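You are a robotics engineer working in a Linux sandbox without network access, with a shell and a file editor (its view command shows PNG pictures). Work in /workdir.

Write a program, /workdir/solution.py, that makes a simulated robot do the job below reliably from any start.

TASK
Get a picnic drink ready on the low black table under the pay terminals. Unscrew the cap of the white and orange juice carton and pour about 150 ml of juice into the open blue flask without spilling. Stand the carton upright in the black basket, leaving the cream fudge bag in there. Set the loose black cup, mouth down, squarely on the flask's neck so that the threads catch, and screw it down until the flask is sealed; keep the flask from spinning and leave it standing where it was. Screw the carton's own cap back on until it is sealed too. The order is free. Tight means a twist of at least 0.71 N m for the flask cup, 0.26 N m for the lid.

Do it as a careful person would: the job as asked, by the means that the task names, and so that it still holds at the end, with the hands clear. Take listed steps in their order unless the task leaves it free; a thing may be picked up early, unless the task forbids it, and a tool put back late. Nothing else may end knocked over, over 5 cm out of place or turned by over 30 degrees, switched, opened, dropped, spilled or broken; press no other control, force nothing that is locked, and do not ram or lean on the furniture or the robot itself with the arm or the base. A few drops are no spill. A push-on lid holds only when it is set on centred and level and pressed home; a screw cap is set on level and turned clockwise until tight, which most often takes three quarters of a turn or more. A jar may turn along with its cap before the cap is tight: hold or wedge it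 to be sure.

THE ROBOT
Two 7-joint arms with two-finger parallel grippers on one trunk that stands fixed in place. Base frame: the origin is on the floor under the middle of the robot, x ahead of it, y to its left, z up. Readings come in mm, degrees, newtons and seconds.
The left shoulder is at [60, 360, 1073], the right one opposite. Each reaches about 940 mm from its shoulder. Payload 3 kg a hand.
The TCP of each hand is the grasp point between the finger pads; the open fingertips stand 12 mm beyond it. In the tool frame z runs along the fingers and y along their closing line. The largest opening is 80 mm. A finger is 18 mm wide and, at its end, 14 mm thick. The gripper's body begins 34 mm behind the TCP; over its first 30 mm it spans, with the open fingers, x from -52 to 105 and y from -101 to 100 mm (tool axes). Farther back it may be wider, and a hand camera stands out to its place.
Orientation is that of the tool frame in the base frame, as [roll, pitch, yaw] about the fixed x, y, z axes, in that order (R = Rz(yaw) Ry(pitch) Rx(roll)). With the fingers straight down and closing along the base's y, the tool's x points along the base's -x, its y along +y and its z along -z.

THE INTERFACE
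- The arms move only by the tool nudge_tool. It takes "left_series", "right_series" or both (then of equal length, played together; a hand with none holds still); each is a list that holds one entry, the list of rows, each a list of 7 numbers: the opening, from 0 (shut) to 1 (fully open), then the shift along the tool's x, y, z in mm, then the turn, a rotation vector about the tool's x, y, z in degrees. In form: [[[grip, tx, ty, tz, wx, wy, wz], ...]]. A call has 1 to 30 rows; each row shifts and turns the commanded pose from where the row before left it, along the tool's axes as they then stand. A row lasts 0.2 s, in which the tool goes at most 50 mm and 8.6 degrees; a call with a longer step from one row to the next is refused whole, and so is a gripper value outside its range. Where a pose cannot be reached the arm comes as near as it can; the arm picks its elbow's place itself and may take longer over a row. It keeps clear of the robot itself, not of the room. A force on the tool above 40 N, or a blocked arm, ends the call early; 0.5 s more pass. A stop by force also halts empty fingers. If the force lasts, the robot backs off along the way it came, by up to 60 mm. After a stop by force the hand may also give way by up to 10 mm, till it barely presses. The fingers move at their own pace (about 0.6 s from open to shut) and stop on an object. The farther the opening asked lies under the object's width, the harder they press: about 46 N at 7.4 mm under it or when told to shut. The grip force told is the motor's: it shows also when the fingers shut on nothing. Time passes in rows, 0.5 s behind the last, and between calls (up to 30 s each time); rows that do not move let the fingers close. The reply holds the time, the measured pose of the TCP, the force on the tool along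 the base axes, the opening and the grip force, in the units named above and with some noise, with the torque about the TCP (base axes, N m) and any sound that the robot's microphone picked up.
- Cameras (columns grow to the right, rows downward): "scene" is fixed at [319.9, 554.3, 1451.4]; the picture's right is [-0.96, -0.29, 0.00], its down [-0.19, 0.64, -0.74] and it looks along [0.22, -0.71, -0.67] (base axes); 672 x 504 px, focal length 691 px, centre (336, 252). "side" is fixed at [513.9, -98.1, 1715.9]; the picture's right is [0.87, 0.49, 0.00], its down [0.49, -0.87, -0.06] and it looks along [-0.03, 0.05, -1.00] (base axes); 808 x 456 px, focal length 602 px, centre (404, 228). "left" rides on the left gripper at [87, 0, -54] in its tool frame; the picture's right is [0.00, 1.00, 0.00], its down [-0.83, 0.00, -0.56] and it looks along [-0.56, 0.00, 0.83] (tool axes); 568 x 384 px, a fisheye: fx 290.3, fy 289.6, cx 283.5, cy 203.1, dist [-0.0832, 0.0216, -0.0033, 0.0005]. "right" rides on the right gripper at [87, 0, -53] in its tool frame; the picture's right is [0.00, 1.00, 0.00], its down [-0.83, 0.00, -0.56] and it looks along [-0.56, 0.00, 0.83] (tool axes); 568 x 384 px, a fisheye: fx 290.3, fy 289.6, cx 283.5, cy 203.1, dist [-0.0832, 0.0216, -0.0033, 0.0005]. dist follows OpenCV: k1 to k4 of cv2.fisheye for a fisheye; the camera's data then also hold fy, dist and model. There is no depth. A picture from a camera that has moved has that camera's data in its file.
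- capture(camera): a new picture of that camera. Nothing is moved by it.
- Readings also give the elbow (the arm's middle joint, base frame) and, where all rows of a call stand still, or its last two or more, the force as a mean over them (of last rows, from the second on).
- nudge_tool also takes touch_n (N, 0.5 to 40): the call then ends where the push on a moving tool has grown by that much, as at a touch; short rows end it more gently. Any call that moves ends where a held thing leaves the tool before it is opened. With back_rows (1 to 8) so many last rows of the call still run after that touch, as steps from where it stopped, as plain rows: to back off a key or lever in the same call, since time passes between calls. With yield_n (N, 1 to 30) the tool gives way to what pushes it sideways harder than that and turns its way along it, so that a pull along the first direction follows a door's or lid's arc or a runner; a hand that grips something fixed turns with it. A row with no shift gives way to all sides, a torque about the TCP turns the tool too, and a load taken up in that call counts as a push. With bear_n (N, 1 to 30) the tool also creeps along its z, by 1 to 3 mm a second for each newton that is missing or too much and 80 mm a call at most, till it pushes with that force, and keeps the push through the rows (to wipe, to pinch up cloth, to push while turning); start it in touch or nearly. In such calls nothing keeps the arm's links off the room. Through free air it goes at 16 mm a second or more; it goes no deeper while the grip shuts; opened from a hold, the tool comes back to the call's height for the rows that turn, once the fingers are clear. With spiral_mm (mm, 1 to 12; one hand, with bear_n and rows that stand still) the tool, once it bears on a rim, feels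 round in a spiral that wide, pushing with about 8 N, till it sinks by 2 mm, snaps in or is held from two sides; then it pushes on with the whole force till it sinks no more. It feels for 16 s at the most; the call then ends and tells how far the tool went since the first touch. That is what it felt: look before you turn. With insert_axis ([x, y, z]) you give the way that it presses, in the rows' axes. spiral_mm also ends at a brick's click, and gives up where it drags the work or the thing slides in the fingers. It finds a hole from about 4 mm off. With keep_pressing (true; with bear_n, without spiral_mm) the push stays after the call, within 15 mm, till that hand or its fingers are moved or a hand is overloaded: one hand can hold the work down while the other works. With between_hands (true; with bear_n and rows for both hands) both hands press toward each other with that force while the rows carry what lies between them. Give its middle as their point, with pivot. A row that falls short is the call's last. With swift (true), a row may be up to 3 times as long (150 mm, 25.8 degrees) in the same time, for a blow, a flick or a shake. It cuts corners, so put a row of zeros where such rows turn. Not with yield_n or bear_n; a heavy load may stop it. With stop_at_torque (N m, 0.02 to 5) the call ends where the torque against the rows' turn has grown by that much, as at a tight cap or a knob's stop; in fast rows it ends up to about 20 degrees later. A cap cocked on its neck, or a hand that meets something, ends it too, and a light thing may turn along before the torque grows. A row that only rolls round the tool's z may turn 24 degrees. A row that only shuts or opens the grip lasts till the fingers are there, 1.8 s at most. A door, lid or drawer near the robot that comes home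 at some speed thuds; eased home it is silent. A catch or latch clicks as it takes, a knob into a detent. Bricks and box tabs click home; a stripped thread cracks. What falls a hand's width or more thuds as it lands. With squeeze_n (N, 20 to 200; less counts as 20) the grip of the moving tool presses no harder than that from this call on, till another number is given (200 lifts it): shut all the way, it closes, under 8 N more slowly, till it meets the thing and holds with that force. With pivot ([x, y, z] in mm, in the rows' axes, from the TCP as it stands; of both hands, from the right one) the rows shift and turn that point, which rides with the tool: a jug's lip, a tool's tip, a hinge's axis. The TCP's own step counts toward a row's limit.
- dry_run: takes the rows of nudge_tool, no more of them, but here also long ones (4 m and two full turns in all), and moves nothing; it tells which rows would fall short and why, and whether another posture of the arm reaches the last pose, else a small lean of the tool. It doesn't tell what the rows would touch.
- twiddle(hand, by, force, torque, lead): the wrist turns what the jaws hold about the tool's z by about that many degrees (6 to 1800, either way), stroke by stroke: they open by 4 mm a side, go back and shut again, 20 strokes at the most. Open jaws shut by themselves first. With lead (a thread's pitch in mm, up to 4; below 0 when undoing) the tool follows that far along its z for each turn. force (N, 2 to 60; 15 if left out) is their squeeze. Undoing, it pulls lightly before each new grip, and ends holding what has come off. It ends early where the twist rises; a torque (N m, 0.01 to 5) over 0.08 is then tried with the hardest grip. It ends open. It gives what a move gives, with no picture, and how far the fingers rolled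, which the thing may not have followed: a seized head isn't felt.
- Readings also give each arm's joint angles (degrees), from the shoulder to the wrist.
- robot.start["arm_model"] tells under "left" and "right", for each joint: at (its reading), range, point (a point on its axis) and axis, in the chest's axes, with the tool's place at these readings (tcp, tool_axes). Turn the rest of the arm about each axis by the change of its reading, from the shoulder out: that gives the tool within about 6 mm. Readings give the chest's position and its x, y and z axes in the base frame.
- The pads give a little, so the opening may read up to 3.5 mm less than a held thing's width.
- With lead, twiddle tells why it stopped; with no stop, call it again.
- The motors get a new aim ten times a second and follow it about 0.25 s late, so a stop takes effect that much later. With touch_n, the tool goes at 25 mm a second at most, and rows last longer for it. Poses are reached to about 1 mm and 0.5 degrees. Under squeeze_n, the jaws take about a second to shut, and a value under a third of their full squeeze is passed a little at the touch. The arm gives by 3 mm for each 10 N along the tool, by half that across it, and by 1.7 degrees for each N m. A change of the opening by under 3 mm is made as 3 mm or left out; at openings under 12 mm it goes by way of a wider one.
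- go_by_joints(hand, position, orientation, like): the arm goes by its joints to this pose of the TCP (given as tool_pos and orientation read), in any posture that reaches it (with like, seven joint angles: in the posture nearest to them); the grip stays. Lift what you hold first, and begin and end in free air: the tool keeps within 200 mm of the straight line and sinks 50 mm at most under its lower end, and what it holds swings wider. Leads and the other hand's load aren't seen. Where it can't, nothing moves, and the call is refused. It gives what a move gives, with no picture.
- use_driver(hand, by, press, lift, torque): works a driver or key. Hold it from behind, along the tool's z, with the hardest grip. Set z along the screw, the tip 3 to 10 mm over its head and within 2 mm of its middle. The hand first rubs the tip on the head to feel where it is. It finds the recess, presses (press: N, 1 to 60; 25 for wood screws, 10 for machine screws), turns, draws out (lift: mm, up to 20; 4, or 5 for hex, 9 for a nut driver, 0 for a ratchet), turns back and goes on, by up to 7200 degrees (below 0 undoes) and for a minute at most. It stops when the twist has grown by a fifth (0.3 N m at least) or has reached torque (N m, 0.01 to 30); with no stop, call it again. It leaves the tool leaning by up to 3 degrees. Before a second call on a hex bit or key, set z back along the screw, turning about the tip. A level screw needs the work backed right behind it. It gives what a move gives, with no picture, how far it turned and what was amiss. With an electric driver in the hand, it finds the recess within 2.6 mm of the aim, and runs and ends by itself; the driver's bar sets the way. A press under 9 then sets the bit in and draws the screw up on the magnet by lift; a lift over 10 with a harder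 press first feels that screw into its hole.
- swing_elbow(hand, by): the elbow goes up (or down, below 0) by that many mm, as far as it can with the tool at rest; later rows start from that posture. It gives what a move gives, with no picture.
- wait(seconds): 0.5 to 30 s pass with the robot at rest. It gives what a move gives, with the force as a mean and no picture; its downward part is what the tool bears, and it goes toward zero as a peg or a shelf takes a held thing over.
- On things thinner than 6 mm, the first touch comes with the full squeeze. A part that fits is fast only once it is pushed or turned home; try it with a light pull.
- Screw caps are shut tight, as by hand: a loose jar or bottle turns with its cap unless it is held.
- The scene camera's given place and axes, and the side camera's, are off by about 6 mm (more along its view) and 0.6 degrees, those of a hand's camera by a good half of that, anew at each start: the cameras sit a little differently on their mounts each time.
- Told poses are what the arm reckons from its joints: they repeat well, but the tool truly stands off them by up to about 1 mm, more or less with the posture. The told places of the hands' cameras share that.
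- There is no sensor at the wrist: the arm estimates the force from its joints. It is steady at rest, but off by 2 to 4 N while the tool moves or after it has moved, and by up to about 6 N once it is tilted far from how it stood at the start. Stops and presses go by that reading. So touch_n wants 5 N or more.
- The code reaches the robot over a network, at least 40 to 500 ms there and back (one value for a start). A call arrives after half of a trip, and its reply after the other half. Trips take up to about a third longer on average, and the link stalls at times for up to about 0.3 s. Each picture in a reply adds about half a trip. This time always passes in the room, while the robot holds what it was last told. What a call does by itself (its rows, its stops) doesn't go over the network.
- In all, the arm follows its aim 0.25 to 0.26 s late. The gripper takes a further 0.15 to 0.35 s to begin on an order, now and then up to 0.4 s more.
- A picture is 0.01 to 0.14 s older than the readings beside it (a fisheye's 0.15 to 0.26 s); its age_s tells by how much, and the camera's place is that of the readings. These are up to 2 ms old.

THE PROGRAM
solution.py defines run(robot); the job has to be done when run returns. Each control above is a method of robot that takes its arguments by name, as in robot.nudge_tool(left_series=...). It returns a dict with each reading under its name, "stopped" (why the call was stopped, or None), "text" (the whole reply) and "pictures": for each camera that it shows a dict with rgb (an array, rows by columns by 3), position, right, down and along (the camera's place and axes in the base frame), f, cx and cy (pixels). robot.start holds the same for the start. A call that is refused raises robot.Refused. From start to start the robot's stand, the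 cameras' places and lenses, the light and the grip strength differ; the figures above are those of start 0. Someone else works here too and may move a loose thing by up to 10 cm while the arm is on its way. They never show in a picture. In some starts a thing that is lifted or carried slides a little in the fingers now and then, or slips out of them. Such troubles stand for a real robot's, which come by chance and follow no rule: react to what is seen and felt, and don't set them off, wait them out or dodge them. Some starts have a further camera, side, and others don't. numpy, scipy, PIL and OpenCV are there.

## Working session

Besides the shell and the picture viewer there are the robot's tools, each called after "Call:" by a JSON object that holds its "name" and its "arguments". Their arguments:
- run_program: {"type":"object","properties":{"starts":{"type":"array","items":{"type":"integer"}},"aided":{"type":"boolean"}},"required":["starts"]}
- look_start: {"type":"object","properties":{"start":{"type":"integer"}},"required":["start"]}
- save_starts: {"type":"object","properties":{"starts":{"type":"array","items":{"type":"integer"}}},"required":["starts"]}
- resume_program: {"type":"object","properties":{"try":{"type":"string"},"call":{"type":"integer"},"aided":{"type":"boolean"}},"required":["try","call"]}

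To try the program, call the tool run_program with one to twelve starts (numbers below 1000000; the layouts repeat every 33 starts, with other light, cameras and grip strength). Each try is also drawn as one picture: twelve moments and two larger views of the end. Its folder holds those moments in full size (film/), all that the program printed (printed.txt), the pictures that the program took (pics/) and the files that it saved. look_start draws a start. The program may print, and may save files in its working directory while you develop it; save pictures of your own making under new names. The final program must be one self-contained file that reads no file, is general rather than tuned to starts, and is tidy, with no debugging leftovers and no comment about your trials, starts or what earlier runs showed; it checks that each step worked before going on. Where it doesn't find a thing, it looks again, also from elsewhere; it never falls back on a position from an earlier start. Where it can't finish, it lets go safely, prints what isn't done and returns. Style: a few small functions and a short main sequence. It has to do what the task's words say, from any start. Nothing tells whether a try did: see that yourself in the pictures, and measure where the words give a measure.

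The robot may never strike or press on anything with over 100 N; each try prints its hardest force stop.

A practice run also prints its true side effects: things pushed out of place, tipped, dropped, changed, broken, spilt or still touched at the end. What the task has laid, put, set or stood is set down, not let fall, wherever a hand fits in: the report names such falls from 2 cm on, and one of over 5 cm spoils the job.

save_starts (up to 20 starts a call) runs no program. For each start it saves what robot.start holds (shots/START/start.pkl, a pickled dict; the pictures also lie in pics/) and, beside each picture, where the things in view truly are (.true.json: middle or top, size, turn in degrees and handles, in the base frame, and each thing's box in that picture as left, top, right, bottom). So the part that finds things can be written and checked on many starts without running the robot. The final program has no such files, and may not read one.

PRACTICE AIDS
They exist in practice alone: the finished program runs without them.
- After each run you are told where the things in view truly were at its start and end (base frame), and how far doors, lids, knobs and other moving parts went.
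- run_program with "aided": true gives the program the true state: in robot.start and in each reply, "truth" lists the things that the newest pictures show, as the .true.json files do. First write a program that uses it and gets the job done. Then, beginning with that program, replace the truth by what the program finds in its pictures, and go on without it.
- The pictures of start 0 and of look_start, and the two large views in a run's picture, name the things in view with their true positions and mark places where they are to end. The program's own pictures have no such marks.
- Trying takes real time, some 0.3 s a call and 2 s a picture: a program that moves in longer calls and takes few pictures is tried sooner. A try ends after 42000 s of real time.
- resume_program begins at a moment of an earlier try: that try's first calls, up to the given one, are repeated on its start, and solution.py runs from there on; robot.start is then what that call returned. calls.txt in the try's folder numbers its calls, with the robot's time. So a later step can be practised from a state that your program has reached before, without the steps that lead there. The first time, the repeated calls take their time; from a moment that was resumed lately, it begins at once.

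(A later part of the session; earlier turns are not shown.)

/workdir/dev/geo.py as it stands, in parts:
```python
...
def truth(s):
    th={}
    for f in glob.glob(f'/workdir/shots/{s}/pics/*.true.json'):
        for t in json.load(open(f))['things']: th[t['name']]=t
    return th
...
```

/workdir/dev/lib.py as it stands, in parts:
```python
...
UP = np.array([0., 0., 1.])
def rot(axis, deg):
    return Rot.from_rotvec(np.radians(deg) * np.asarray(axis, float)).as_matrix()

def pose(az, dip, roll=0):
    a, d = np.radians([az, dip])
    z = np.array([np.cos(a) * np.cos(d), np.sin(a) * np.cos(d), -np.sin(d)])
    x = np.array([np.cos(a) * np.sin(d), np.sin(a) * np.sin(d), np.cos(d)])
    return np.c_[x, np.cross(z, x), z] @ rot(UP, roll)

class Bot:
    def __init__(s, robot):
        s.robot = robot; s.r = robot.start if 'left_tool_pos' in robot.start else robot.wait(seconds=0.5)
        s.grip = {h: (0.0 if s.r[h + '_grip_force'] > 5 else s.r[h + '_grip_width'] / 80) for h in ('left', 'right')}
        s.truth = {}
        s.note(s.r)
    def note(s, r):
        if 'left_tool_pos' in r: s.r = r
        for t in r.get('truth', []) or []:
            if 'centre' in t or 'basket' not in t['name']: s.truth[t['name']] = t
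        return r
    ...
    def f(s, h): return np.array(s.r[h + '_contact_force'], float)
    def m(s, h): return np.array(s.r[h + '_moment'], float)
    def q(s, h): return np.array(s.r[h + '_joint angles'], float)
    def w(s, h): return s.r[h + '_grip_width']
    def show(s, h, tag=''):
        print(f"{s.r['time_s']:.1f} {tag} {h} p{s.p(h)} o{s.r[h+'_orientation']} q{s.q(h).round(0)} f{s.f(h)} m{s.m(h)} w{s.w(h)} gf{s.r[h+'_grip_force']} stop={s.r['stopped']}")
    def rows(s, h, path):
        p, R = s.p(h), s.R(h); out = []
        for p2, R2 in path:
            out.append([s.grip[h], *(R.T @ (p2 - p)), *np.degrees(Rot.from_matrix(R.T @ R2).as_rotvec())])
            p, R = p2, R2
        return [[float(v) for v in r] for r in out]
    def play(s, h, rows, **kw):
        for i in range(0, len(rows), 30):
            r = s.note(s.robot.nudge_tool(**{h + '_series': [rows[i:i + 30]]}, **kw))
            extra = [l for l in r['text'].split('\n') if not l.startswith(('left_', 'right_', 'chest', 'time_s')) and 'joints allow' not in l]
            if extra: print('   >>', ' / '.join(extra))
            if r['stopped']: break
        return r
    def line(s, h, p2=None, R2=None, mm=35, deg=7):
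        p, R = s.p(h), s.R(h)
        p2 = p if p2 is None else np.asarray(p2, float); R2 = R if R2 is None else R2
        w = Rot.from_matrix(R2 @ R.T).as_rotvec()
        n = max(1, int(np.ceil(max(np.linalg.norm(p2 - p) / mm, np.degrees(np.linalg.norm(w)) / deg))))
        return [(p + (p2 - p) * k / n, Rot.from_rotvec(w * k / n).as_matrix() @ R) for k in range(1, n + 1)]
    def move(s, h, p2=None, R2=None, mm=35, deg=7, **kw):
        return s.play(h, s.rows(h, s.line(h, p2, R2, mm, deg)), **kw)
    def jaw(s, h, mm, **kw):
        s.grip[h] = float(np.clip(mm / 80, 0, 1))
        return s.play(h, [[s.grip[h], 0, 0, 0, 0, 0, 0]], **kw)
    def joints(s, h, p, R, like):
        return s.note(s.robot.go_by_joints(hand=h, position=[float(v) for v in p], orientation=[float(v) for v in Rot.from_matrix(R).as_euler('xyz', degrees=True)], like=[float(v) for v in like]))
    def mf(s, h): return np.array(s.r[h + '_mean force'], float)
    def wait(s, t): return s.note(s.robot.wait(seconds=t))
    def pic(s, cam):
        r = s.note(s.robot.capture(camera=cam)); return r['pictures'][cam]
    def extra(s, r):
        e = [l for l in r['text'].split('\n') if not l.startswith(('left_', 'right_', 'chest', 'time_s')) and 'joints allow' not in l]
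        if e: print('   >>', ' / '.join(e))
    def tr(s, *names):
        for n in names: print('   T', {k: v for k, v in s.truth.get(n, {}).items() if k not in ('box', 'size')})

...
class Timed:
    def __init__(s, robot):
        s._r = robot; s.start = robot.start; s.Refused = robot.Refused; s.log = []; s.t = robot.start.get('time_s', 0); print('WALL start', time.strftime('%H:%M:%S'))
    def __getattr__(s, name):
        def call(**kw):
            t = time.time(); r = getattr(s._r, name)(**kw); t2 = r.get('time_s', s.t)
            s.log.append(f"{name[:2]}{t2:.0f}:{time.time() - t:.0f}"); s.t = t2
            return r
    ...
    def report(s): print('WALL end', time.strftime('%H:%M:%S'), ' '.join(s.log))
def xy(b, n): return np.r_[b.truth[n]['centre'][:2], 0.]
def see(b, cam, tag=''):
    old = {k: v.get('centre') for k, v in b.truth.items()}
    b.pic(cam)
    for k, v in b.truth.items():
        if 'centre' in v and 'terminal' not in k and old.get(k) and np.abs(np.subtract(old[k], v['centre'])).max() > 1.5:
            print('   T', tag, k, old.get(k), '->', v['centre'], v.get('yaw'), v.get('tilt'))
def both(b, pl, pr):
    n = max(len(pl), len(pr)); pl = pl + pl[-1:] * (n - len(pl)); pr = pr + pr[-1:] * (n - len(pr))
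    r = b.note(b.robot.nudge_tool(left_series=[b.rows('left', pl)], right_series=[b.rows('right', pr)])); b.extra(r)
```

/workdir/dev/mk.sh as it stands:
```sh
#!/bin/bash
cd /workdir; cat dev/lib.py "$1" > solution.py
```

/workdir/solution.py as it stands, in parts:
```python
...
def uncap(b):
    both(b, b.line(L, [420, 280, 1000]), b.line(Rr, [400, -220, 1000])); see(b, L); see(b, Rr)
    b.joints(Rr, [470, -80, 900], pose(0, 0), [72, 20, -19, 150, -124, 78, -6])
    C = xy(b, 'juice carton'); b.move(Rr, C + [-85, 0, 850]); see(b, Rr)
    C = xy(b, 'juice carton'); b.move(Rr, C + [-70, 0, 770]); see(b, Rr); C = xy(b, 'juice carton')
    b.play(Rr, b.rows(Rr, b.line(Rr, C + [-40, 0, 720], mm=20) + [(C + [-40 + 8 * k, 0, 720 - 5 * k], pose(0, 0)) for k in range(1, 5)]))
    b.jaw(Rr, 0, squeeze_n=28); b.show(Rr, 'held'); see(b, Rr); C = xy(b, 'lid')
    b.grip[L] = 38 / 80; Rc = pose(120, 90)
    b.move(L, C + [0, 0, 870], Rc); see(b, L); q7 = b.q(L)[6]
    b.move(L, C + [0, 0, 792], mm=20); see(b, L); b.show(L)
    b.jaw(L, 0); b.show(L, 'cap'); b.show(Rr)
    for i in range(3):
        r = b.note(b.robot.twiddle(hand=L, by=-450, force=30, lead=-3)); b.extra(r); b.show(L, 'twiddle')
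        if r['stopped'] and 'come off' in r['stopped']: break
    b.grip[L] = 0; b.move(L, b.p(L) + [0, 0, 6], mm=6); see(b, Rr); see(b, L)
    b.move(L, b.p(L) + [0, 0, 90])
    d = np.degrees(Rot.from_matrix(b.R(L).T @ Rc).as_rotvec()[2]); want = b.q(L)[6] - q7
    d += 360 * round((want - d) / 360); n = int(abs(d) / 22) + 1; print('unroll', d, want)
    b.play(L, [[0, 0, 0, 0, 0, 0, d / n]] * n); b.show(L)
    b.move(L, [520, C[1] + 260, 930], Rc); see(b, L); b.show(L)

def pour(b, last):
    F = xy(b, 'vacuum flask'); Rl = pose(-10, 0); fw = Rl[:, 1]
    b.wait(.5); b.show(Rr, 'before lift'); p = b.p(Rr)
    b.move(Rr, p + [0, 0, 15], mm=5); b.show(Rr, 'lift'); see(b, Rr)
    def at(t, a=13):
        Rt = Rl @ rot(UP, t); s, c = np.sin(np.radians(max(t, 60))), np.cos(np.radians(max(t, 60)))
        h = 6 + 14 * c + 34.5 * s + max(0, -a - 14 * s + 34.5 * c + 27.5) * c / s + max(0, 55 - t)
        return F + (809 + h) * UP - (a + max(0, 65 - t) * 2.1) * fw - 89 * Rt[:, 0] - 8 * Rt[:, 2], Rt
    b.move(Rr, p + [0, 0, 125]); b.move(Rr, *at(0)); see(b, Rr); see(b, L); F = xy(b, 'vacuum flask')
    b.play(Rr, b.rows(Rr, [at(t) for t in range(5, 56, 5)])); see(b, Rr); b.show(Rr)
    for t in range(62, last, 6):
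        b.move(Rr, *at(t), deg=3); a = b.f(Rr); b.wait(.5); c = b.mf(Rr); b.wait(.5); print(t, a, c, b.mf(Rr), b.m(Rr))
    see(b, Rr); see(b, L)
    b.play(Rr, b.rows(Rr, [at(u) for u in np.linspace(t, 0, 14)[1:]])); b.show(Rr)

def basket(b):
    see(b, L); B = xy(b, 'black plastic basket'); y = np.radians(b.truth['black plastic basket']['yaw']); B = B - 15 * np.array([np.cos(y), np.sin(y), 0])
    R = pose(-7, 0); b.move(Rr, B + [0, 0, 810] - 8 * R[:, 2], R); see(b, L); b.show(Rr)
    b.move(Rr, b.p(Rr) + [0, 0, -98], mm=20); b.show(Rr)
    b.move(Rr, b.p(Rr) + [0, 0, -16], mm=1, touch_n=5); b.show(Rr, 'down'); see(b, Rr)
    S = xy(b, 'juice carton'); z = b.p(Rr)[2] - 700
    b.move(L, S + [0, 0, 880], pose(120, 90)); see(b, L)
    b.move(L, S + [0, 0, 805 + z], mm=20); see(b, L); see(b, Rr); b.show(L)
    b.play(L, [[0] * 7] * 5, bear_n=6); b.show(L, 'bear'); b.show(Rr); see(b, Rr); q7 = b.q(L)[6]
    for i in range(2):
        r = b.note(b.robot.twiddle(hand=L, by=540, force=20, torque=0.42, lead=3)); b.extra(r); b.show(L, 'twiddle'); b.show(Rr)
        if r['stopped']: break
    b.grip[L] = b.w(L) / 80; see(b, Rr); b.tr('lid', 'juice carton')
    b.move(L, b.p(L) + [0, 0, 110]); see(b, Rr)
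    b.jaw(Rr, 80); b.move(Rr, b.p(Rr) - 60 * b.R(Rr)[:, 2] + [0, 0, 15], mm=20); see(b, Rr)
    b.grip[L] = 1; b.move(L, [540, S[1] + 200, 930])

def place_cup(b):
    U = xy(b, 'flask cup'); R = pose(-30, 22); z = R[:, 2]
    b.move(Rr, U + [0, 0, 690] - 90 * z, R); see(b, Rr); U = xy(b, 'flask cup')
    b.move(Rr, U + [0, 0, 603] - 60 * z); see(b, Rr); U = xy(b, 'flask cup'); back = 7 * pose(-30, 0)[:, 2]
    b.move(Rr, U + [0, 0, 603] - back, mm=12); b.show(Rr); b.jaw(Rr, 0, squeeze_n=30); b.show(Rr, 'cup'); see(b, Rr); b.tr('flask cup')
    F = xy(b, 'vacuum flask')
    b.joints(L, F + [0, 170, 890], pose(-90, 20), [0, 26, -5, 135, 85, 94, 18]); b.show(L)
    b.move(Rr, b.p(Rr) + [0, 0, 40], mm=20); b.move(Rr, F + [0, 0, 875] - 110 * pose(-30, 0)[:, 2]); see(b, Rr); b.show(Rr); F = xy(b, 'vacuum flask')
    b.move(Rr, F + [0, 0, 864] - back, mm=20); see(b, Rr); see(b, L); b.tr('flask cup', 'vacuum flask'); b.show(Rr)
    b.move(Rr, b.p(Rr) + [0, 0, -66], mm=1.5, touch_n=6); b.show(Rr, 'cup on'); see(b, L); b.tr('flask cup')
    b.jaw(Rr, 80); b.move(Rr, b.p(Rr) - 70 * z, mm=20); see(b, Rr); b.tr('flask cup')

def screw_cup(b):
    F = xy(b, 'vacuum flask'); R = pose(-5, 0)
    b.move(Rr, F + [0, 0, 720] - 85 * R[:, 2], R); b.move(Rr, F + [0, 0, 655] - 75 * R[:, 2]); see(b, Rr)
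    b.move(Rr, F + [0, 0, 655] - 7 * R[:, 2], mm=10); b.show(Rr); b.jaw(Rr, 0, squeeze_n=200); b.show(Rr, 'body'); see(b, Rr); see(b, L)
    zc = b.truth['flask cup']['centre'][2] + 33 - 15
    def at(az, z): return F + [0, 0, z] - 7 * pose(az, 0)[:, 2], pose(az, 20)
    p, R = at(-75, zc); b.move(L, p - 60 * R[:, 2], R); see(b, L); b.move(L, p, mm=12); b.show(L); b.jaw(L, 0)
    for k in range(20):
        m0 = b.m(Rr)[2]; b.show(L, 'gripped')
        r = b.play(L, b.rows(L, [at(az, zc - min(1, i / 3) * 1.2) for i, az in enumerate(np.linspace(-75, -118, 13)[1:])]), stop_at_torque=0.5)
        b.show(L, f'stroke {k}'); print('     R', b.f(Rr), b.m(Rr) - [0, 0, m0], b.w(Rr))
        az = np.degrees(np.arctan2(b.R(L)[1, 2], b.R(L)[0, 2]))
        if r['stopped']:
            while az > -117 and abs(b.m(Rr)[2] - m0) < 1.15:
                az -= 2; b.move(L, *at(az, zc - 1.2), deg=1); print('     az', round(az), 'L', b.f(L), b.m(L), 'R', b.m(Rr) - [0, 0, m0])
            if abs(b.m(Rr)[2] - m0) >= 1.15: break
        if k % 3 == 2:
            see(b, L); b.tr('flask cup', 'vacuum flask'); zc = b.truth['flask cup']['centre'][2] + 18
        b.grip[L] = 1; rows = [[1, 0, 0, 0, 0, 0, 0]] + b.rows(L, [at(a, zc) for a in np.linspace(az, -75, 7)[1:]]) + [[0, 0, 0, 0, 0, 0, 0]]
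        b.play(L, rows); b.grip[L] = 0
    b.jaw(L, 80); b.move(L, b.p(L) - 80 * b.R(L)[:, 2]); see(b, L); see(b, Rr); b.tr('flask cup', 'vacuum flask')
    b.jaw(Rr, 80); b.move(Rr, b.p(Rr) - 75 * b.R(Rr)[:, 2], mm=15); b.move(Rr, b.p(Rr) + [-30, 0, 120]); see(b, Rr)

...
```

```bash
cd /workdir && python3 - <<'EOF'
s=open('dev/lib.py').read()
s=s.replace("s.r[h + '_grip_width'] / 80) for h","min(1, s.r[h + '_grip_width'] / 80)) for h")
s=s.replace("""        def call(**kw):
            t = time.time();""","""        def call(**kw):
            if time.time() - s.t0 > 6600: raise TimeoutError('wall')
            t = time.time();""")
s=s.replace("s.log = []; s.t =","s.t0 = time.time(); s.log = []; s.t =")
s=s.replace("""    b.pic(cam)
    for k""","""    p = b.pic(cam); SHOTS.append(dict(tag=tag, cam=cam, position=[float(v) for v in p['position']], truth=b.last_truth, r={k: np.asarray(v).tolist() for k, v in b.r.items() if k.startswith(('left_', 'right_', 'time'))}))
    json.dump(SHOTS, open('shots.json', 'w'))
    for k""")
s=s.replace("def xy(b, n)","SHOTS = []\ndef xy(b, n)")
s=s.replace("        for t in r.get('truth', []) or []:","        s.last_truth = r.get('truth', [])\n        for t in r.get('truth', []) or []:")
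s=s.replace("'terminal' not in k and","'terminal' not in k and 'carrier' not in k and")
open('dev/lib.py','w').write(s)
EOF
cat > dev/e9.py <<'EOF'

L, Rr = 'left', 'right'
def yaw(b): return (b.truth['juice carton']['yaw'] + 45) % 90 - 45
def uncap(b):
    both(b, b.line(L, [420, 280, 1000]), b.line(Rr, [400, -220, 1000])); see(b, L, 'survey'); see(b, Rr, 'survey'); see(b, 'scene', 'survey')
    b.joints(Rr, [470, -80, 900], pose(0, 0), [72, 20, -19, 150, -124, 78, -6]); see(b, Rr, 'level')
    for d, z in ((85, 850), (58, 765)):
        for k in range(3):
            C = xy(b, 'juice carton'); R = pose(yaw(b), 0); b.move(Rr, C + z * UP - d * R[:, 2], R); see(b, Rr, f'carton{z}'); b.show(Rr, 'look')
            if np.linalg.norm(xy(b, 'juice carton') - C) < 3: break
    b.play(Rr, b.rows(Rr, b.line(Rr, C + 725 * UP - 35 * R[:, 2], mm=20) + [(C + (725 - 25 * k / 4) * UP - (35 - 27 * k / 4) * R[:, 2], R) for k in range(1, 5)]))
    see(b, Rr, 'around'); b.jaw(Rr, 0, squeeze_n=28); b.show(Rr, 'held'); see(b, Rr, 'held'); C = xy(b, 'lid')
    b.grip[L] = 38 / 80; Rc = pose(120, 90)
    b.move(L, C + [0, 0, 870], Rc); see(b, L, 'lid870'); q7 = b.q(L)[6]; C = xy(b, 'lid')
    b.move(L, C + [0, 0, 830], mm=20); see(b, L, 'lid830')
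    b.move(L, C + [0, 0, 792], mm=20); b.show(L)
    b.jaw(L, 0); b.show(L, 'cap'); b.show(Rr); see(b, L, 'lid792')
    for i in range(3):
        r = b.note(b.robot.twiddle(hand=L, by=-450, force=30, lead=-3)); b.extra(r); b.show(L, 'twiddle')
        if r['stopped'] and 'come off' in r['stopped']: break
    b.grip[L] = 0; b.move(L, b.p(L) + [0, 0, 8], mm=6); see(b, L, 'off')
    b.move(L, b.p(L) + [0, 0, 85]); b.show(L)
    d = np.degrees(Rot.from_matrix(b.R(L).T @ Rc).as_rotvec()[2]); want = b.q(L)[6] - q7
    d += 360 * round((want - d) / 360); n = int(abs(d) / 22) + 1; print('unroll', d, want)
    b.play(L, [[0, 0, 0, 0, 0, 0, d / n]] * n); see(b, L, 'spout0')
    b.move(L, [590, max(C[1], xy(b, 'black plastic basket')[1] + 75) + 240, 930], rot([1, 0, 0], -25) @ pose(165, 90)); see(b, L, 'park'); b.show(L, 'park')
    if b.w(L) < 15: raise RuntimeError('lid lost')

def weigh(b, n=14):
    v = []
    for k in range(n):
        b.play(Rr, [[0, 2 - 4 * (k % 2), 0, 0, 0, 0, 0]]); v.append(b.f(Rr)[2])
    print('WEIGH', np.round(np.mean(v), 3), np.round(np.std(v), 2), v)

def pour(b):
    F = xy(b, 'vacuum flask'); Rl = pose(-10, 0); fw = Rl[:, 1]
    b.wait(.5); b.show(Rr, 'before lift'); p = b.p(Rr)
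    b.move(Rr, p + [0, 0, 15], mm=5); b.show(Rr, 'lift'); see(b, Rr, 'lift')
    def at(t, a=13):
        Rt = Rl @ rot(UP, t); s, c = np.sin(np.radians(max(t, 60))), np.cos(np.radians(max(t, 60)))
        h = 6 + 14 * c + 34.5 * s + max(0, -a - 14 * s + 34.5 * c + 27.5) * c / s + max(0, 55 - t)
        if t > 90: h = 40.5 + (t - 90) * -0.25
        return F + (809 + h) * UP - (a + max(0, 65 - t) * 2.1) * fw - 89 * Rt[:, 0] - 8 * Rt[:, 2], Rt
    b.move(Rr, p + [0, 0, 125]); see(b, Rr, 'up'); b.show(Rr, 'up')
    if b.w(Rr) < 50: raise RuntimeError('carton lost')
    b.move(Rr, at(0)[0] - 50 * Rl[:, 2], Rl); see(b, Rr, 'flask0'); see(b, L, 'flask0'); F = xy(b, 'vacuum flask'); weigh(b); see(b, Rr, 'flask0')
    b.play(Rr, b.rows(Rr, b.line(Rr, *at(0)) + [at(t) for t in range(5, 56, 5)])); see(b, Rr, 'tilt55'); see(b, L, 'tilt55'); b.show(Rr); b.tr('juice carton')
    b.play(Rr, b.rows(Rr, [at(t) for t in (58, 61, 64, 67)]))
    def meter():
        b.wait(.5); print('M', round(tilt, 1), b.r['time_s'], *b.mf(Rr), *b.m(Rr)); return b.r['time_s'], b.mf(Rr)[2] / 0.0102
    tilt, poured, rate, since, done = 67, 0, 0, 0, False
    while tilt < 120 and not done:
        tilt += float(np.clip((150 - poured) / 40, 0.7, 3)); b.move(Rr, *at(tilt), deg=4); print('N', round(tilt, 1), b.r['time_s'], *b.f(Rr))
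        t = b.r['time_s'] - 0.25; poured += rate * (t - since); log = [meter()]; base = None
        while True:
            log.append(meter()); t1, v1 = log[-1]; old = [e for e in log if e[0] < t1 - 0.9]
            if not old: continue
            t0, v0 = old[-1]; rate = max(0, (v1 - v0) / (t1 - t0)); since = t1 - 0.25; cycle = t1 - log[-2][0]
            if base is None:
                if rate < 1.5 and poured < 10: poured = rate = 0; break
                base = poured + 1.1 * rate * (log[0][0] - 0.25 - t) - log[0][1]
            poured = base + v1; left = 150 - poured; delay = left / max(rate, .1) - (cycle + 0.25); print('  poured', round(poured), 'rate', round(rate, 1))
            if delay < cycle or left < 5: done = True; break
            if rate < 10 and left > rate * (3 * cycle + 1.5) * 1.2: break
    k = int(np.clip(round(delay / 0.2), 0, 8)); print('BACK', k, b.r['time_s'])
    b.play(Rr, b.rows(Rr, [at(tilt)] * k + [at(tilt - 4 * i) for i in range(1, 9)])); see(b, Rr, 'poured'); see(b, L, 'poured'); b.tr('juice carton')
    b.play(Rr, b.rows(Rr, [at(u) for u in np.linspace(tilt - 32, 0, 13)[1:]])); b.move(Rr, at(0)[0] - 50 * Rl[:, 2], Rl); b.show(Rr); weigh(b); see(b, Rr, 'flask1')

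def basket(b):
    see(b, L, 'basket'); B = xy(b, 'black plastic basket'); a = b.truth['black plastic basket']['yaw']; y = np.radians(a); B = B - 15 * np.array([np.cos(y), np.sin(y), 0])
    R = pose(-7, 0); b.move(Rr, B + [0, 0, 810] - 8 * R[:, 2], R); see(b, L, 'hover'); see(b, Rr, 'hover'); b.show(Rr); b.tr('juice carton')
    b.move(Rr, b.p(Rr) + [0, 0, -92], mm=20); b.show(Rr)
    b.move(Rr, b.p(Rr) + [0, 0, -24], mm=1.5, touch_n=5); b.show(Rr, 'down'); see(b, Rr, 'down'); see(b, L, 'down')
    S = xy(b, 'juice carton'); z = b.truth['juice carton']['foot_top_z'][0] - 556
    b.move(L, S + [0, 0, 880], pose(120, 90)); see(b, L, 'spout880'); b.tr('lid', 'juice carton'); b.show(L)
    b.move(L, S + [0, 0, 840], mm=20); see(b, L, 'spout840')
    b.move(L, S + [0, 0, 805 + z], mm=20); see(b, L, 'spout805'); b.show(L)
    b.play(L, [[0] * 7] * 5, bear_n=6); b.show(L, 'bear'); b.show(Rr); see(b, Rr, 'bear'); q7 = b.q(L)[6]
    for i in range(2):
        r = b.note(b.robot.twiddle(hand=L, by=540, force=20, torque=0.42, lead=3)); b.extra(r); b.show(L, 'twiddle'); b.show(Rr)
        if r['stopped']: break
    b.grip[L] = b.w(L) / 80; b.move(L, b.p(L) + [0, 0, 90]); see(b, Rr, 'capped'); see(b, L, 'capped'); b.tr('lid', 'juice carton')
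    b.jaw(Rr, 80); b.move(Rr, b.p(Rr) - 60 * b.R(Rr)[:, 2] + [0, 0, 15], mm=20); see(b, Rr, 'left carton')
    b.grip[L] = 1; b.move(L, [540, S[1] + 200, 930])

def place_cup(b):
    R = pose(-30, 22); z = R[:, 2]; zh = pose(-30, 0)[:, 2]; back = 7 * zh
    for h, d in ((700, 90), (610, 60)):
        for k in range(3):
            U = xy(b, 'flask cup'); b.move(Rr, U + [0, 0, h] - d * z, R); see(b, Rr, f'cup{h}'); b.show(Rr, 'look')
            if np.linalg.norm(xy(b, 'flask cup') - U) < 3: break
    b.move(Rr, U + [0, 0, 603] - back, mm=12); b.show(Rr); b.jaw(Rr, 0, squeeze_n=30); b.show(Rr, 'cup'); see(b, Rr, 'cup held'); b.tr('flask cup')
    F = xy(b, 'vacuum flask')
    b.move(Rr, b.p(Rr) + [0, 0, 40], mm=20); b.move(Rr, F + [0, 0, 790] - 120 * zh); see(b, Rr, 'cup790'); b.show(Rr); F = xy(b, 'vacuum flask'); b.tr('flask cup')
    if b.w(Rr) < 50: raise RuntimeError('cup lost')
    b.move(Rr, F + [0, 0, 875] - 110 * zh); see(b, Rr, 'cup875')
    b.move(Rr, F + [0, 0, 864] - back, mm=20); see(b, Rr, 'cup864'); b.tr('flask cup', 'vacuum flask'); b.show(Rr)
    b.move(Rr, b.p(Rr) + [0, 0, -66], mm=2.2, touch_n=6); b.show(Rr, 'cup on'); see(b, Rr, 'cup on'); b.tr('flask cup')
    b.jaw(Rr, 80); b.move(Rr, b.p(Rr) - 70 * z, mm=20); see(b, Rr, 'cup left'); b.tr('flask cup')

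def screw_cup(b):
    F = xy(b, 'vacuum flask'); R = pose(-5, 0)
    b.move(Rr, F + [0, 0, 740] - 100 * R[:, 2], R); see(b, Rr, 'body740'); b.move(Rr, F + [0, 0, 655] - 75 * R[:, 2]); see(b, Rr, 'body655')
    b.move(Rr, F + [0, 0, 655] - 7 * R[:, 2], mm=10); b.show(Rr); b.jaw(Rr, 0, squeeze_n=200); b.show(Rr, 'body'); see(b, Rr, 'body held')
    b.joints(L, F + [0, 170, 890], pose(-90, 20), [0, 26, -5, 135, 85, 94, 18]); b.show(L); see(b, L, 'far')
    zc = b.truth['flask cup']['centre'][2] + 33 - 15
    def at(az, z): return F + [0, 0, z] - 7 * pose(az, 0)[:, 2], pose(az, 20)
    p, R = at(-75, zc); b.move(L, p - 60 * R[:, 2], R); see(b, L, 'near'); b.move(L, p, mm=12); b.show(L); b.jaw(L, 0)
    for k in range(14):
        m0 = b.m(Rr)[2]; zc = b.p(L)[2]
        r = b.play(L, b.rows(L, [at(az, zc - min(1, i / 3) * 1.2) for i, az in enumerate(np.linspace(-75, -118, 13)[1:])]), stop_at_torque=0.5)
        b.show(L, f'stroke {k}'); print('     R', b.f(Rr), b.m(Rr) - [0, 0, m0], b.w(Rr))
        az = np.degrees(np.arctan2(b.R(L)[1, 2], b.R(L)[0, 2]))
        if r['stopped']:
            while az > -117 and b.m(Rr)[2] - m0 > -1.1:
                az -= 2; b.move(L, *at(az, zc - 1.2), deg=1); print('     az', round(az), 'L', b.f(L), b.m(L), 'R', b.m(Rr) - [0, 0, m0])
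            if b.m(Rr)[2] - m0 <= -1.1: break
        if k % 3 == 2: see(b, L, 'stroke'); b.tr('flask cup', 'vacuum flask')
        zc = b.truth['flask cup']['centre'][2] + 18
        b.grip[L] = 1; rows = [[1, 0, 0, 0, 0, 0, 0]] + b.rows(L, [at(a, zc) for a in np.linspace(az, -75, 7)[1:]]) + [[0, 0, 0, 0, 0, 0, 0]]
        b.play(L, rows); b.grip[L] = 0
    b.jaw(L, 80); b.move(L, b.p(L) - 80 * b.R(L)[:, 2]); see(b, L, 'done'); b.tr('flask cup', 'vacuum flask')
    b.jaw(Rr, 80); b.show(Rr); see(b, Rr, 'open'); b.tr('vacuum flask'); b.move(Rr, b.p(Rr) - 75 * b.R(Rr)[:, 2], mm=15); b.move(Rr, b.p(Rr) + [-30, 0, 100]); see(b, Rr, 'end'); b.tr('vacuum flask')

def run(robot):
    robot = Timed(robot); b = Bot(robot)
    try:
        uncap(b); pour(b); basket(b); place_cup(b); screw_cup(b)
    except Exception as e:
        import traceback; traceback.print_exc(); print('FAILED', repr(e))
        if not isinstance(e, TimeoutError): see(b, L, 'fail'); see(b, Rr, 'fail'); see(b, 'scene', 'fail')
    finally:
        robot.report()
EOF
dev/mk.sh dev/e9.py; python3 -c "import ast;ast.parse(open('solution.py').read())"; python3 - <<'EOF'
import numpy as np
for t in (60,65,70,80,85,89,90,95,100,110,120):
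    a=13; s,c=np.sin(np.radians(t)),np.cos(np.radians(t))
    h = 6 + 14 * c + 34.5 * s + max(0, -a - 14 * s + 34.5 * c + 27.5) * c / s
    print(t, round(h,1), round(40.5-(t-90)*.25,1))
EOF
grep -n "truth" dev/lib.py | head
```

```text
60 54.2 48.0
65 50.8 46.8
70 48.0 45.5
80 43.6 43.0
85 41.9 41.8
89 40.8 40.8
90 40.5 40.5
95 39.1 39.2
100 37.5 38.0
110 33.6 35.5
120 28.9 33.0
22:        s.truth = {}
26:        s.last_truth = r.get('truth', [])
27:        for t in r.get('truth', []) or []:
28:            if 'centre' in t or 'basket' not in t['name']: s.truth[t['name']] = t
72:        for n in names: print('   T', {k: v for k, v in s.truth.get(n, {}).items() if k not in ('box', 'size')})
87:def xy(b, n): return np.r_[b.truth[n]['centre'][:2], 0.]
89:    old = {k: v.get('centre') for k, v in b.truth.items()}
90:    p = b.pic(cam); SHOTS.append(dict(tag=tag, cam=cam, position=[float(v) for v in p['position']], truth=b.last_truth, r={k: np.asarray(v).tolist() for k, v in b.r.items() if k.startswith(('left_', 'right_', 'time'))}))
92:    for k, v in b.truth.items():
```

```bash
cd /workdir && sed -i '/if t > 90: h = 40.5/d' dev/e9.py && dev/mk.sh dev/e9.py && python3 -c "import ast;ast.parse(open('solution.py').read())"
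```

```text
(no output)
```

Call:
{"name": "run_program", "arguments": {"starts": [5,6,7,8,9,10,11,12,13,14,15,16], "aided": true}}

```text
start 5: the program ran to its end; ended at 331 s after 206 calls; force stops 0; side effects: none; picture: runs/011_start5/film.png
truly, at the start (base frame, mm): juice carton middle [570.0, 130.0, 672.0], turned -180.0 degrees; vacuum flask middle [619.0, -145.0, 682.0], turned -180.0 degrees; black plastic basket top [693.0, 56.0, 558.0], turned -101.0 degrees; left terminal finish key middle [616.0, -211.0, 1010.0], slid to -0.0 (shut 0.0, open 3.0); left terminal remove key middle [625.0, -183.0, 1010.0], slid to -0.0 (shut 0.0, open 3.0); right terminal cancel key middle [531.0, -469.0, 1010.0], slid to -0.0 (shut 0.0, open 3.0); left terminal cancel key middle [634.0, -156.0, 1010.0], slid to -0.0 (shut 0.0, open 3.0); right terminal remove key middle [522.0, -497.0, 1010.0], slid to -0.0 (shut 0.0, open 3.0); right terminal finish key middle [513.0, -524.0, 1010.0], slid to -0.0 (shut 0.0, open 3.0); lid middle [570.0, 130.0, 787.0], turned -180.0 degrees
truly, at the end (base frame, mm): juice carton middle [699.0, 69.0, 676.0], turned 173.0 degrees; vacuum flask middle [621.0, -143.0, 682.0], turned 174.0 degrees; black plastic basket top [693.0, 56.0, 558.0], turned -101.0 degrees; flask cup middle [621.0, -143.0, 788.0], turned -179.0 degrees; lid middle [699.0, 69.0, 791.0], turned 75.0 degrees; left terminal cancel key middle [634.0, -156.0, 1010.0], slid to -0.0 (shut 0.0, open 3.0); left terminal remove key middle [625.0, -183.0, 1010.0], slid to -0.0 (shut 0.0, open 3.0); left terminal finish key middle [616.0, -211.0, 1010.0], slid to -0.0 (shut 0.0, open 3.0); fudge bag middle [681.0, -21.0, 604.0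], turned -99.0 degrees; laminated offer sheet middle [612.0, 5.0, 555.0], turned -101.0 degrees; black plastic basket middle [693.0, 56.0, 598.0], turned -105.0 degrees; right terminal cancel key middle [531.0, -469.0, 1010.0], slid to -0.0 (shut 0.0, open 3.0); right terminal remove key middle [522.0, -497.0, 1010.0], slid to -0.0 (shut 0.0, open 3.0)
truly, parts that move: left terminal finish key slides from 0 (shut) to 3 (open) mm: -0 at the start, -0 to -0 on the way, -0 at the end; left terminal remove key slides from 0 (shut) to 3 (open) mm: -0 at the start, -0 to -0 on the way, -0 at the end; right terminal cancel key slides from 0 (shut) to 3 (open) mm: -0 at the start, -0 to -0 on the way, -0 at the end; left terminal cancel key slides from 0 (shut) to 3 (open) mm: -0 at the start, -0 to -0 on the way, -0 at the end; right terminal remove key slides from 0 (shut) to 3 (open) mm: -0 at the start, -0 to -0 on the way, -0 at the end; right terminal finish key slides from 0 (shut) to 3 (open) mm: -0 at the start, -0 to -0 on the way, -0 at the end
  8.6] [-0.32 -0.3   1.14] R [-0.27  0.25 -0.99]
     az -88 L [ 0.  -0.8 10.8] [-0.52 -0.47  1.14] R [-0.21  0.28 -0.99]
     az -90 L [ 2.4 -3.9 12.9] [-0.47 -0.4   1.2 ] R [-0.25  0.25 -1.13]
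   T {'name': 'flask cup', 'centre': [621.0, -143.0, 788.0], 'yaw': -179.0, 'tilt': 0, 'foot_top_z': [754.0, 821.0]}
   T {'name': 'vacuum flask', 'centre': [621.0, -143.0, 682.0], 'yaw': 174.0, 'tilt': 0, 'foot_top_z': [556.0, 809.0]}
327.9  right p[ 612.4 -142.5  656.1] o[177.8, -89.2, -5.0] q[  51.   68.  -14.  110. -127.   77.    6.] f[-5.9  0.2 -0.4] m[0.   0.15 0.51] w79.9 gf0.1 stop=None
   T {'name': 'vacuum flask', 'centre': [621.0, -143.0, 682.0], 'yaw': 174.0, 'tilt': 0, 'foot_top_z': [556.0, 809.0]}
   T {'name': 'vacuum flask', 'centre': [621.0, -143.0, 682.0], 'yaw': 174.0, 'tilt': 0, 'foot_top_z': [556.0, 809.0]}
WALL end 09:02:48 nu2:7 ca2:2 ca2:2 ca2:2 go7:13 ca7:2 nu9:7 ca9:2 nu10:4 ca10:2 nu13:6 ca13:1 nu14:7 ca14:3 nu18:15 ca18:3 nu19:9 ca19:2 nu20:7 nu22:10 ca22:3 tw53:215 nu54:9 ca54:2 nu56:11 nu58:24 ca58:3 nu61:20 ca61:3 wa62:8 nu64:8 ca64:3 nu65:9 ca65:2 nu67:9 ca67:2 ca67:3 nu68:5 nu69:5 nu70:5 nu71:5 nu72:4 nu72:5 nu73:5 nu74:5 nu75:5 nu76:5 nu77:5 nu78:5 nu78:5 nu79:5 ca79:3 nu83:21 ca83:2 ca83:3 nu85:9 nu86:6 wa87:7 wa88:8 nu89:5 wa90:7 wa91:7 nu92:5 wa93:7 wa94:6 nu95:5 wa96:6 wa97:6 nu98:5 wa99:6 wa100:6 nu101:39 wa102:112 wa103:8 nu104:79 wa105:188 wa107:90 nu108:104 wa109:180 wa110:180 nu111:150 wa112:239 wa113:237 wa114:237 wa115:216 nu116:166 wa117:247 wa118:222 wa120:198 wa121:222 wa122:214 wa123:198 wa124:199 wa125:170 wa126:130 nu129:171 ca129:8 ca129:10 nu133:49 nu134:6 nu135:6 nu136:4 nu136:4 nu137:4 nu138:5 nu139:4 nu140:4 nu141:4 nu141:4 nu142:6 nu143:4 nu144:5 nu145:4 nu146:5 ca146:3 ca146:3 nu148:10 ca148:3 ca148:3 nu150:10 nu153:17 ca153:2 ca153:3 nu156:22 ca156:3 nu157:8 ca157:2 nu158:7 ca158:4 nu160:10 ca160:2 tw207:241 nu208:7 ca208:2 ca208:2 nu210:6 nu211:4 ca211:2 nu214:7 nu216:5 ca216:2 nu218:4 ca218:2 nu219:4 nu221:8 ca221:3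 nu222:5 nu224:5 ca224:2 nu225:4 ca225:2 nu228:6 ca228:2 nu234:24 ca234:2 nu236:5 nu237:3 ca237:1 nu239:4 ca239:2 nu241:5 ca241:2 nu243:6 nu245:8 ca245:2 go248:18 ca248:2 nu250:8 ca250:2 nu252:8 nu254:8 nu257:17 nu261:17 nu265:21 nu269:16 nu272:14 ca272:2 nu276:18 nu280:18 nu285:23 nu288:13 nu292:14 nu295:14 ca295:2 nu299:15 nu302:16 nu306:18 nu309:21 nu310:6 nu312:9 nu316:20 nu317:5 nu318:4 nu319:4 nu320:6 nu322:6 nu323:8 nu324:8 nu325:8 nu327:7 ca327:2 nu328:4 ca328:2 nu330:6 nu331:3 ca331:1

start 6: the program ran to its end; ended at 304 s after 207 calls; force stops 0; side effects: none; picture: runs/011_start6/film.png
truly, at the start (base frame, mm): juice carton middle [570.0, 80.0, 672.0], turned 180.0 degrees; vacuum flask middle [619.0, -195.0, 682.0], turned 180.0 degrees; black plastic basket top [693.0, 6.0, 558.0], turned -101.0 degrees; left terminal finish key middle [616.0, -261.0, 1010.0], slid to -0.0 (shut 0.0, open 3.0); left terminal remove key middle [625.0, -233.0, 1010.0], slid to -0.0 (shut 0.0, open 3.0); left terminal cancel key middle [634.0, -206.0, 1010.0], slid to -0.0 (shut 0.0, open 3.0); right terminal cancel key middle [531.0, -519.0, 1010.0], slid to -0.0 (shut 0.0, open 3.0); right terminal remove key middle [521.0, -547.0, 1010.0], slid to -0.0 (shut 0.0, open 3.0); lid middle [570.0, 80.0, 787.0], turned 180.0 degrees; right terminal finish key middle [512.0, -574.0, 1010.0], slid to -0.0 (shut 0.0, open 3.0)
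truly, at the end (base frame, mm): juice carton middle [695.0, 21.0, 676.0], turned 173.0 degrees; vacuum flask middle [626.0, -192.0, 682.0], turned 174.0 degrees; black plastic basket top [693.0, 6.0, 558.0], turned -101.0 degrees; flask cup middle [626.0, -192.0, 788.0], turned 178.0 degrees; lid middle [696.0, 21.0, 791.0], turned 94.0 degrees; left terminal cancel key middle [634.0, -206.0, 1010.0], slid to -0.0 (shut 0.0, open 3.0); left terminal remove key middle [625.0, -233.0, 1010.0], slid to -0.0 (shut 0.0, open 3.0); fudge bag middle [681.0, -71.0, 604.0], turned -99.0 degrees; left terminal finish key middle [616.0, -261.0, 1010.0], slid to -0.0 (shut 0.0, open 3.0); laminated offer sheet middle [612.0, -45.0, 555.0], turned -101.0 degrees; black plastic basket middle [693.0, 6.0, 598.0], turned -105.0 degrees; right terminal cancel key middle [531.0, -519.0, 1010.0], slid to -0.0 (shut 0.0, open 3.0); right terminal remove key middle [521.0, -547.0, 1010.0], slid to -0.0 (shut 0.0, open 3.0)
truly, parts that move: left terminal finish key slides from 0 (shut) to 3 (open) mm: -0 at the start, -0 to -0 on the way, -0 at the end; left terminal remove key slides from 0 (shut) to 3 (open) mm: -0 at the start, -0 to -0 on the way, -0 at the end; left terminal cancel key slides from 0 (shut) to 3 (open) mm: -0 at the start, -0 to -0 on the way, -0 at the end; right terminal cancel key slides from 0 (shut) to 3 (open) mm: -0 at the start, -0 to -0 on the way, -0 at the end; right terminal remove key slides from 0 (shut) to 3 (open) mm: -0 at the start, -0 to -0 on the way, -0 at the end; right terminal finish key slides from 0 (shut) to 3 (open) mm: -0 at the start, -0 to -0 on the way, -0 at the end
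1.9] [-0.3  -0.92  1.33] R [-0.03  0.   -1.  ]
     az -92 L [ 5.2  0.1 12.5] [-0.46 -0.91  1.5 ] R [-0.14  0.1  -1.04]
     az -94 L [ 5.2  0.8 14. ] [-0.67 -0.87  1.43] R [-0.1  -0.14 -1.17]
   T {'name': 'flask cup', 'centre': [625.0, -192.0, 788.0], 'yaw': 178.0, 'tilt': 0, 'foot_top_z': [754.0, 821.0]}
   T {'name': 'vacuum flask', 'centre': [625.0, -192.0, 682.0], 'yaw': 174.0, 'tilt': 0, 'foot_top_z': [555.0, 809.0]}
300.3  right p[ 618.4 -192.4  655.2] o[-158.2, -89.8, -29.0] q[  48.   68.  -15.  113. -132.   80.   10.] f[-0.8  1.6  1.2] m[0.08 0.16 0.07] w79.9 gf0.0 stop=None
   T {'name': 'vacuum flask', 'centre': [626.0, -192.0, 682.0], 'yaw': 174.0, 'tilt': 0, 'foot_top_z': [556.0, 809.0]}
   T {'name': 'vacuum flask', 'centre': [626.0, -192.0, 682.0], 'yaw': 174.0, 'tilt': 0, 'foot_top_z': [556.0, 809.0]}
WALL end 08:56:18 nu2:7 ca2:2 ca2:2 ca2:1 go6:13 ca6:2 nu8:5 ca8:2 nu10:4 ca10:1 nu12:6 ca12:1 nu14:9 ca14:2 nu16:19 ca16:2 nu18:8 ca18:2 nu19:8 nu20:11 ca20:2 tw50:221 nu51:8 ca51:2 nu53:11 nu55:19 ca55:2 nu57:19 ca57:2 wa59:8 nu60:8 ca60:2 nu62:10 ca62:2 nu63:9 ca63:2 ca63:3 nu64:5 nu65:5 nu66:5 nu67:5 nu68:5 nu68:5 nu69:5 nu70:5 nu71:5 nu72:4 nu72:4 nu73:5 nu74:5 nu75:6 ca75:3 nu78:21 ca78:2 ca78:3 nu80:10 nu81:6 wa82:7 wa84:7 nu84:5 wa85:7 wa86:6 nu87:6 wa88:7 wa90:7 nu90:5 wa92:7 wa93:7 nu93:6 wa94:6 wa96:6 nu96:41 wa98:84 wa99:8 nu100:80 wa101:183 wa102:56 nu102:75 wa104:175 wa105:95 nu106:103 wa107:210 wa108:230 nu109:154 wa110:259 wa111:215 wa112:206 wa113:220 wa114:214 wa115:193 wa116:187 wa118:204 wa119:196 wa120:195 nu122:289 ca122:12 ca122:16 nu125:63 nu126:9 nu127:4 nu128:5 nu129:4 nu130:4 nu130:4 nu131:5 nu132:4 nu133:6 nu134:5 nu135:4 nu136:4 nu136:4 nu137:4 nu138:4 ca138:2 ca138:3 nu140:8 ca140:3 ca140:2 nu142:7 nu144:13 ca144:2 ca144:2 nu148:19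 ca148:3 nu149:8 ca149:2 nu150:7 ca150:2 nu152:10 ca152:3 tw181:142 nu182:7 ca182:2 ca182:2 nu183:4 nu185:4 ca185:1 nu187:7 nu189:6 ca189:2 nu191:4 ca191:2 nu193:5 nu194:6 ca194:2 nu195:4 nu197:7 ca197:2 nu198:5 ca198:2 nu200:8 ca200:2 nu207:29 ca207:2 nu208:4 nu210:4 ca210:1 nu212:4 ca212:1 nu213:4 ca213:1 nu215:6 nu217:7 ca217:2 go223:25 ca223:3 nu224:6 ca224:1 nu226:8 nu228:8 nu231:17 nu234:20 nu238:14 nu241:15 nu244:15 ca244:2 nu248:16 nu251:21 nu255:21 nu258:18 nu262:19 nu265:15 ca265:2 nu269:17 nu272:14 nu275:15 nu279:20 nu280:8 nu281:10 nu286:20 nu287:5 nu288:5 nu289:5 nu290:6 nu292:7 nu293:7 nu294:6 nu295:6 nu297:5 nu298:5 nu299:6 ca299:2 nu300:5 ca300:1 nu302:6 nu304:4 ca304:1

start 7: the program ran to its end; ended at 383 s after 210 calls; force stops 0; side effects: none; picture: runs/011_start7/film.png
truly, at the start (base frame, mm): juice carton middle [570.0, 180.0, 672.0], turned 180.0 degrees; vacuum flask middle [619.0, -95.0, 682.0], turned 180.0 degrees; black plastic basket top [693.0, 106.0, 558.0], turned -101.0 degrees; left terminal finish key middle [616.0, -161.0, 1010.0], slid to -0.0 (shut 0.0, open 3.0); left terminal remove key middle [625.0, -133.0, 1010.0], slid to -0.0 (shut 0.0, open 3.0); left terminal cancel key middle [634.0, -106.0, 1010.0], slid to -0.0 (shut 0.0, open 3.0); right terminal cancel key middle [531.0, -419.0, 1010.0], slid to -0.0 (shut 0.0, open 3.0); right terminal remove key middle [521.0, -447.0, 1010.0], slid to -0.0 (shut 0.0, open 3.0); right terminal finish key middle [512.0, -474.0, 1010.0], slid to -0.0 (shut 0.0, open 3.0); lid middle [570.0, 180.0, 787.0], turned 180.0 degrees
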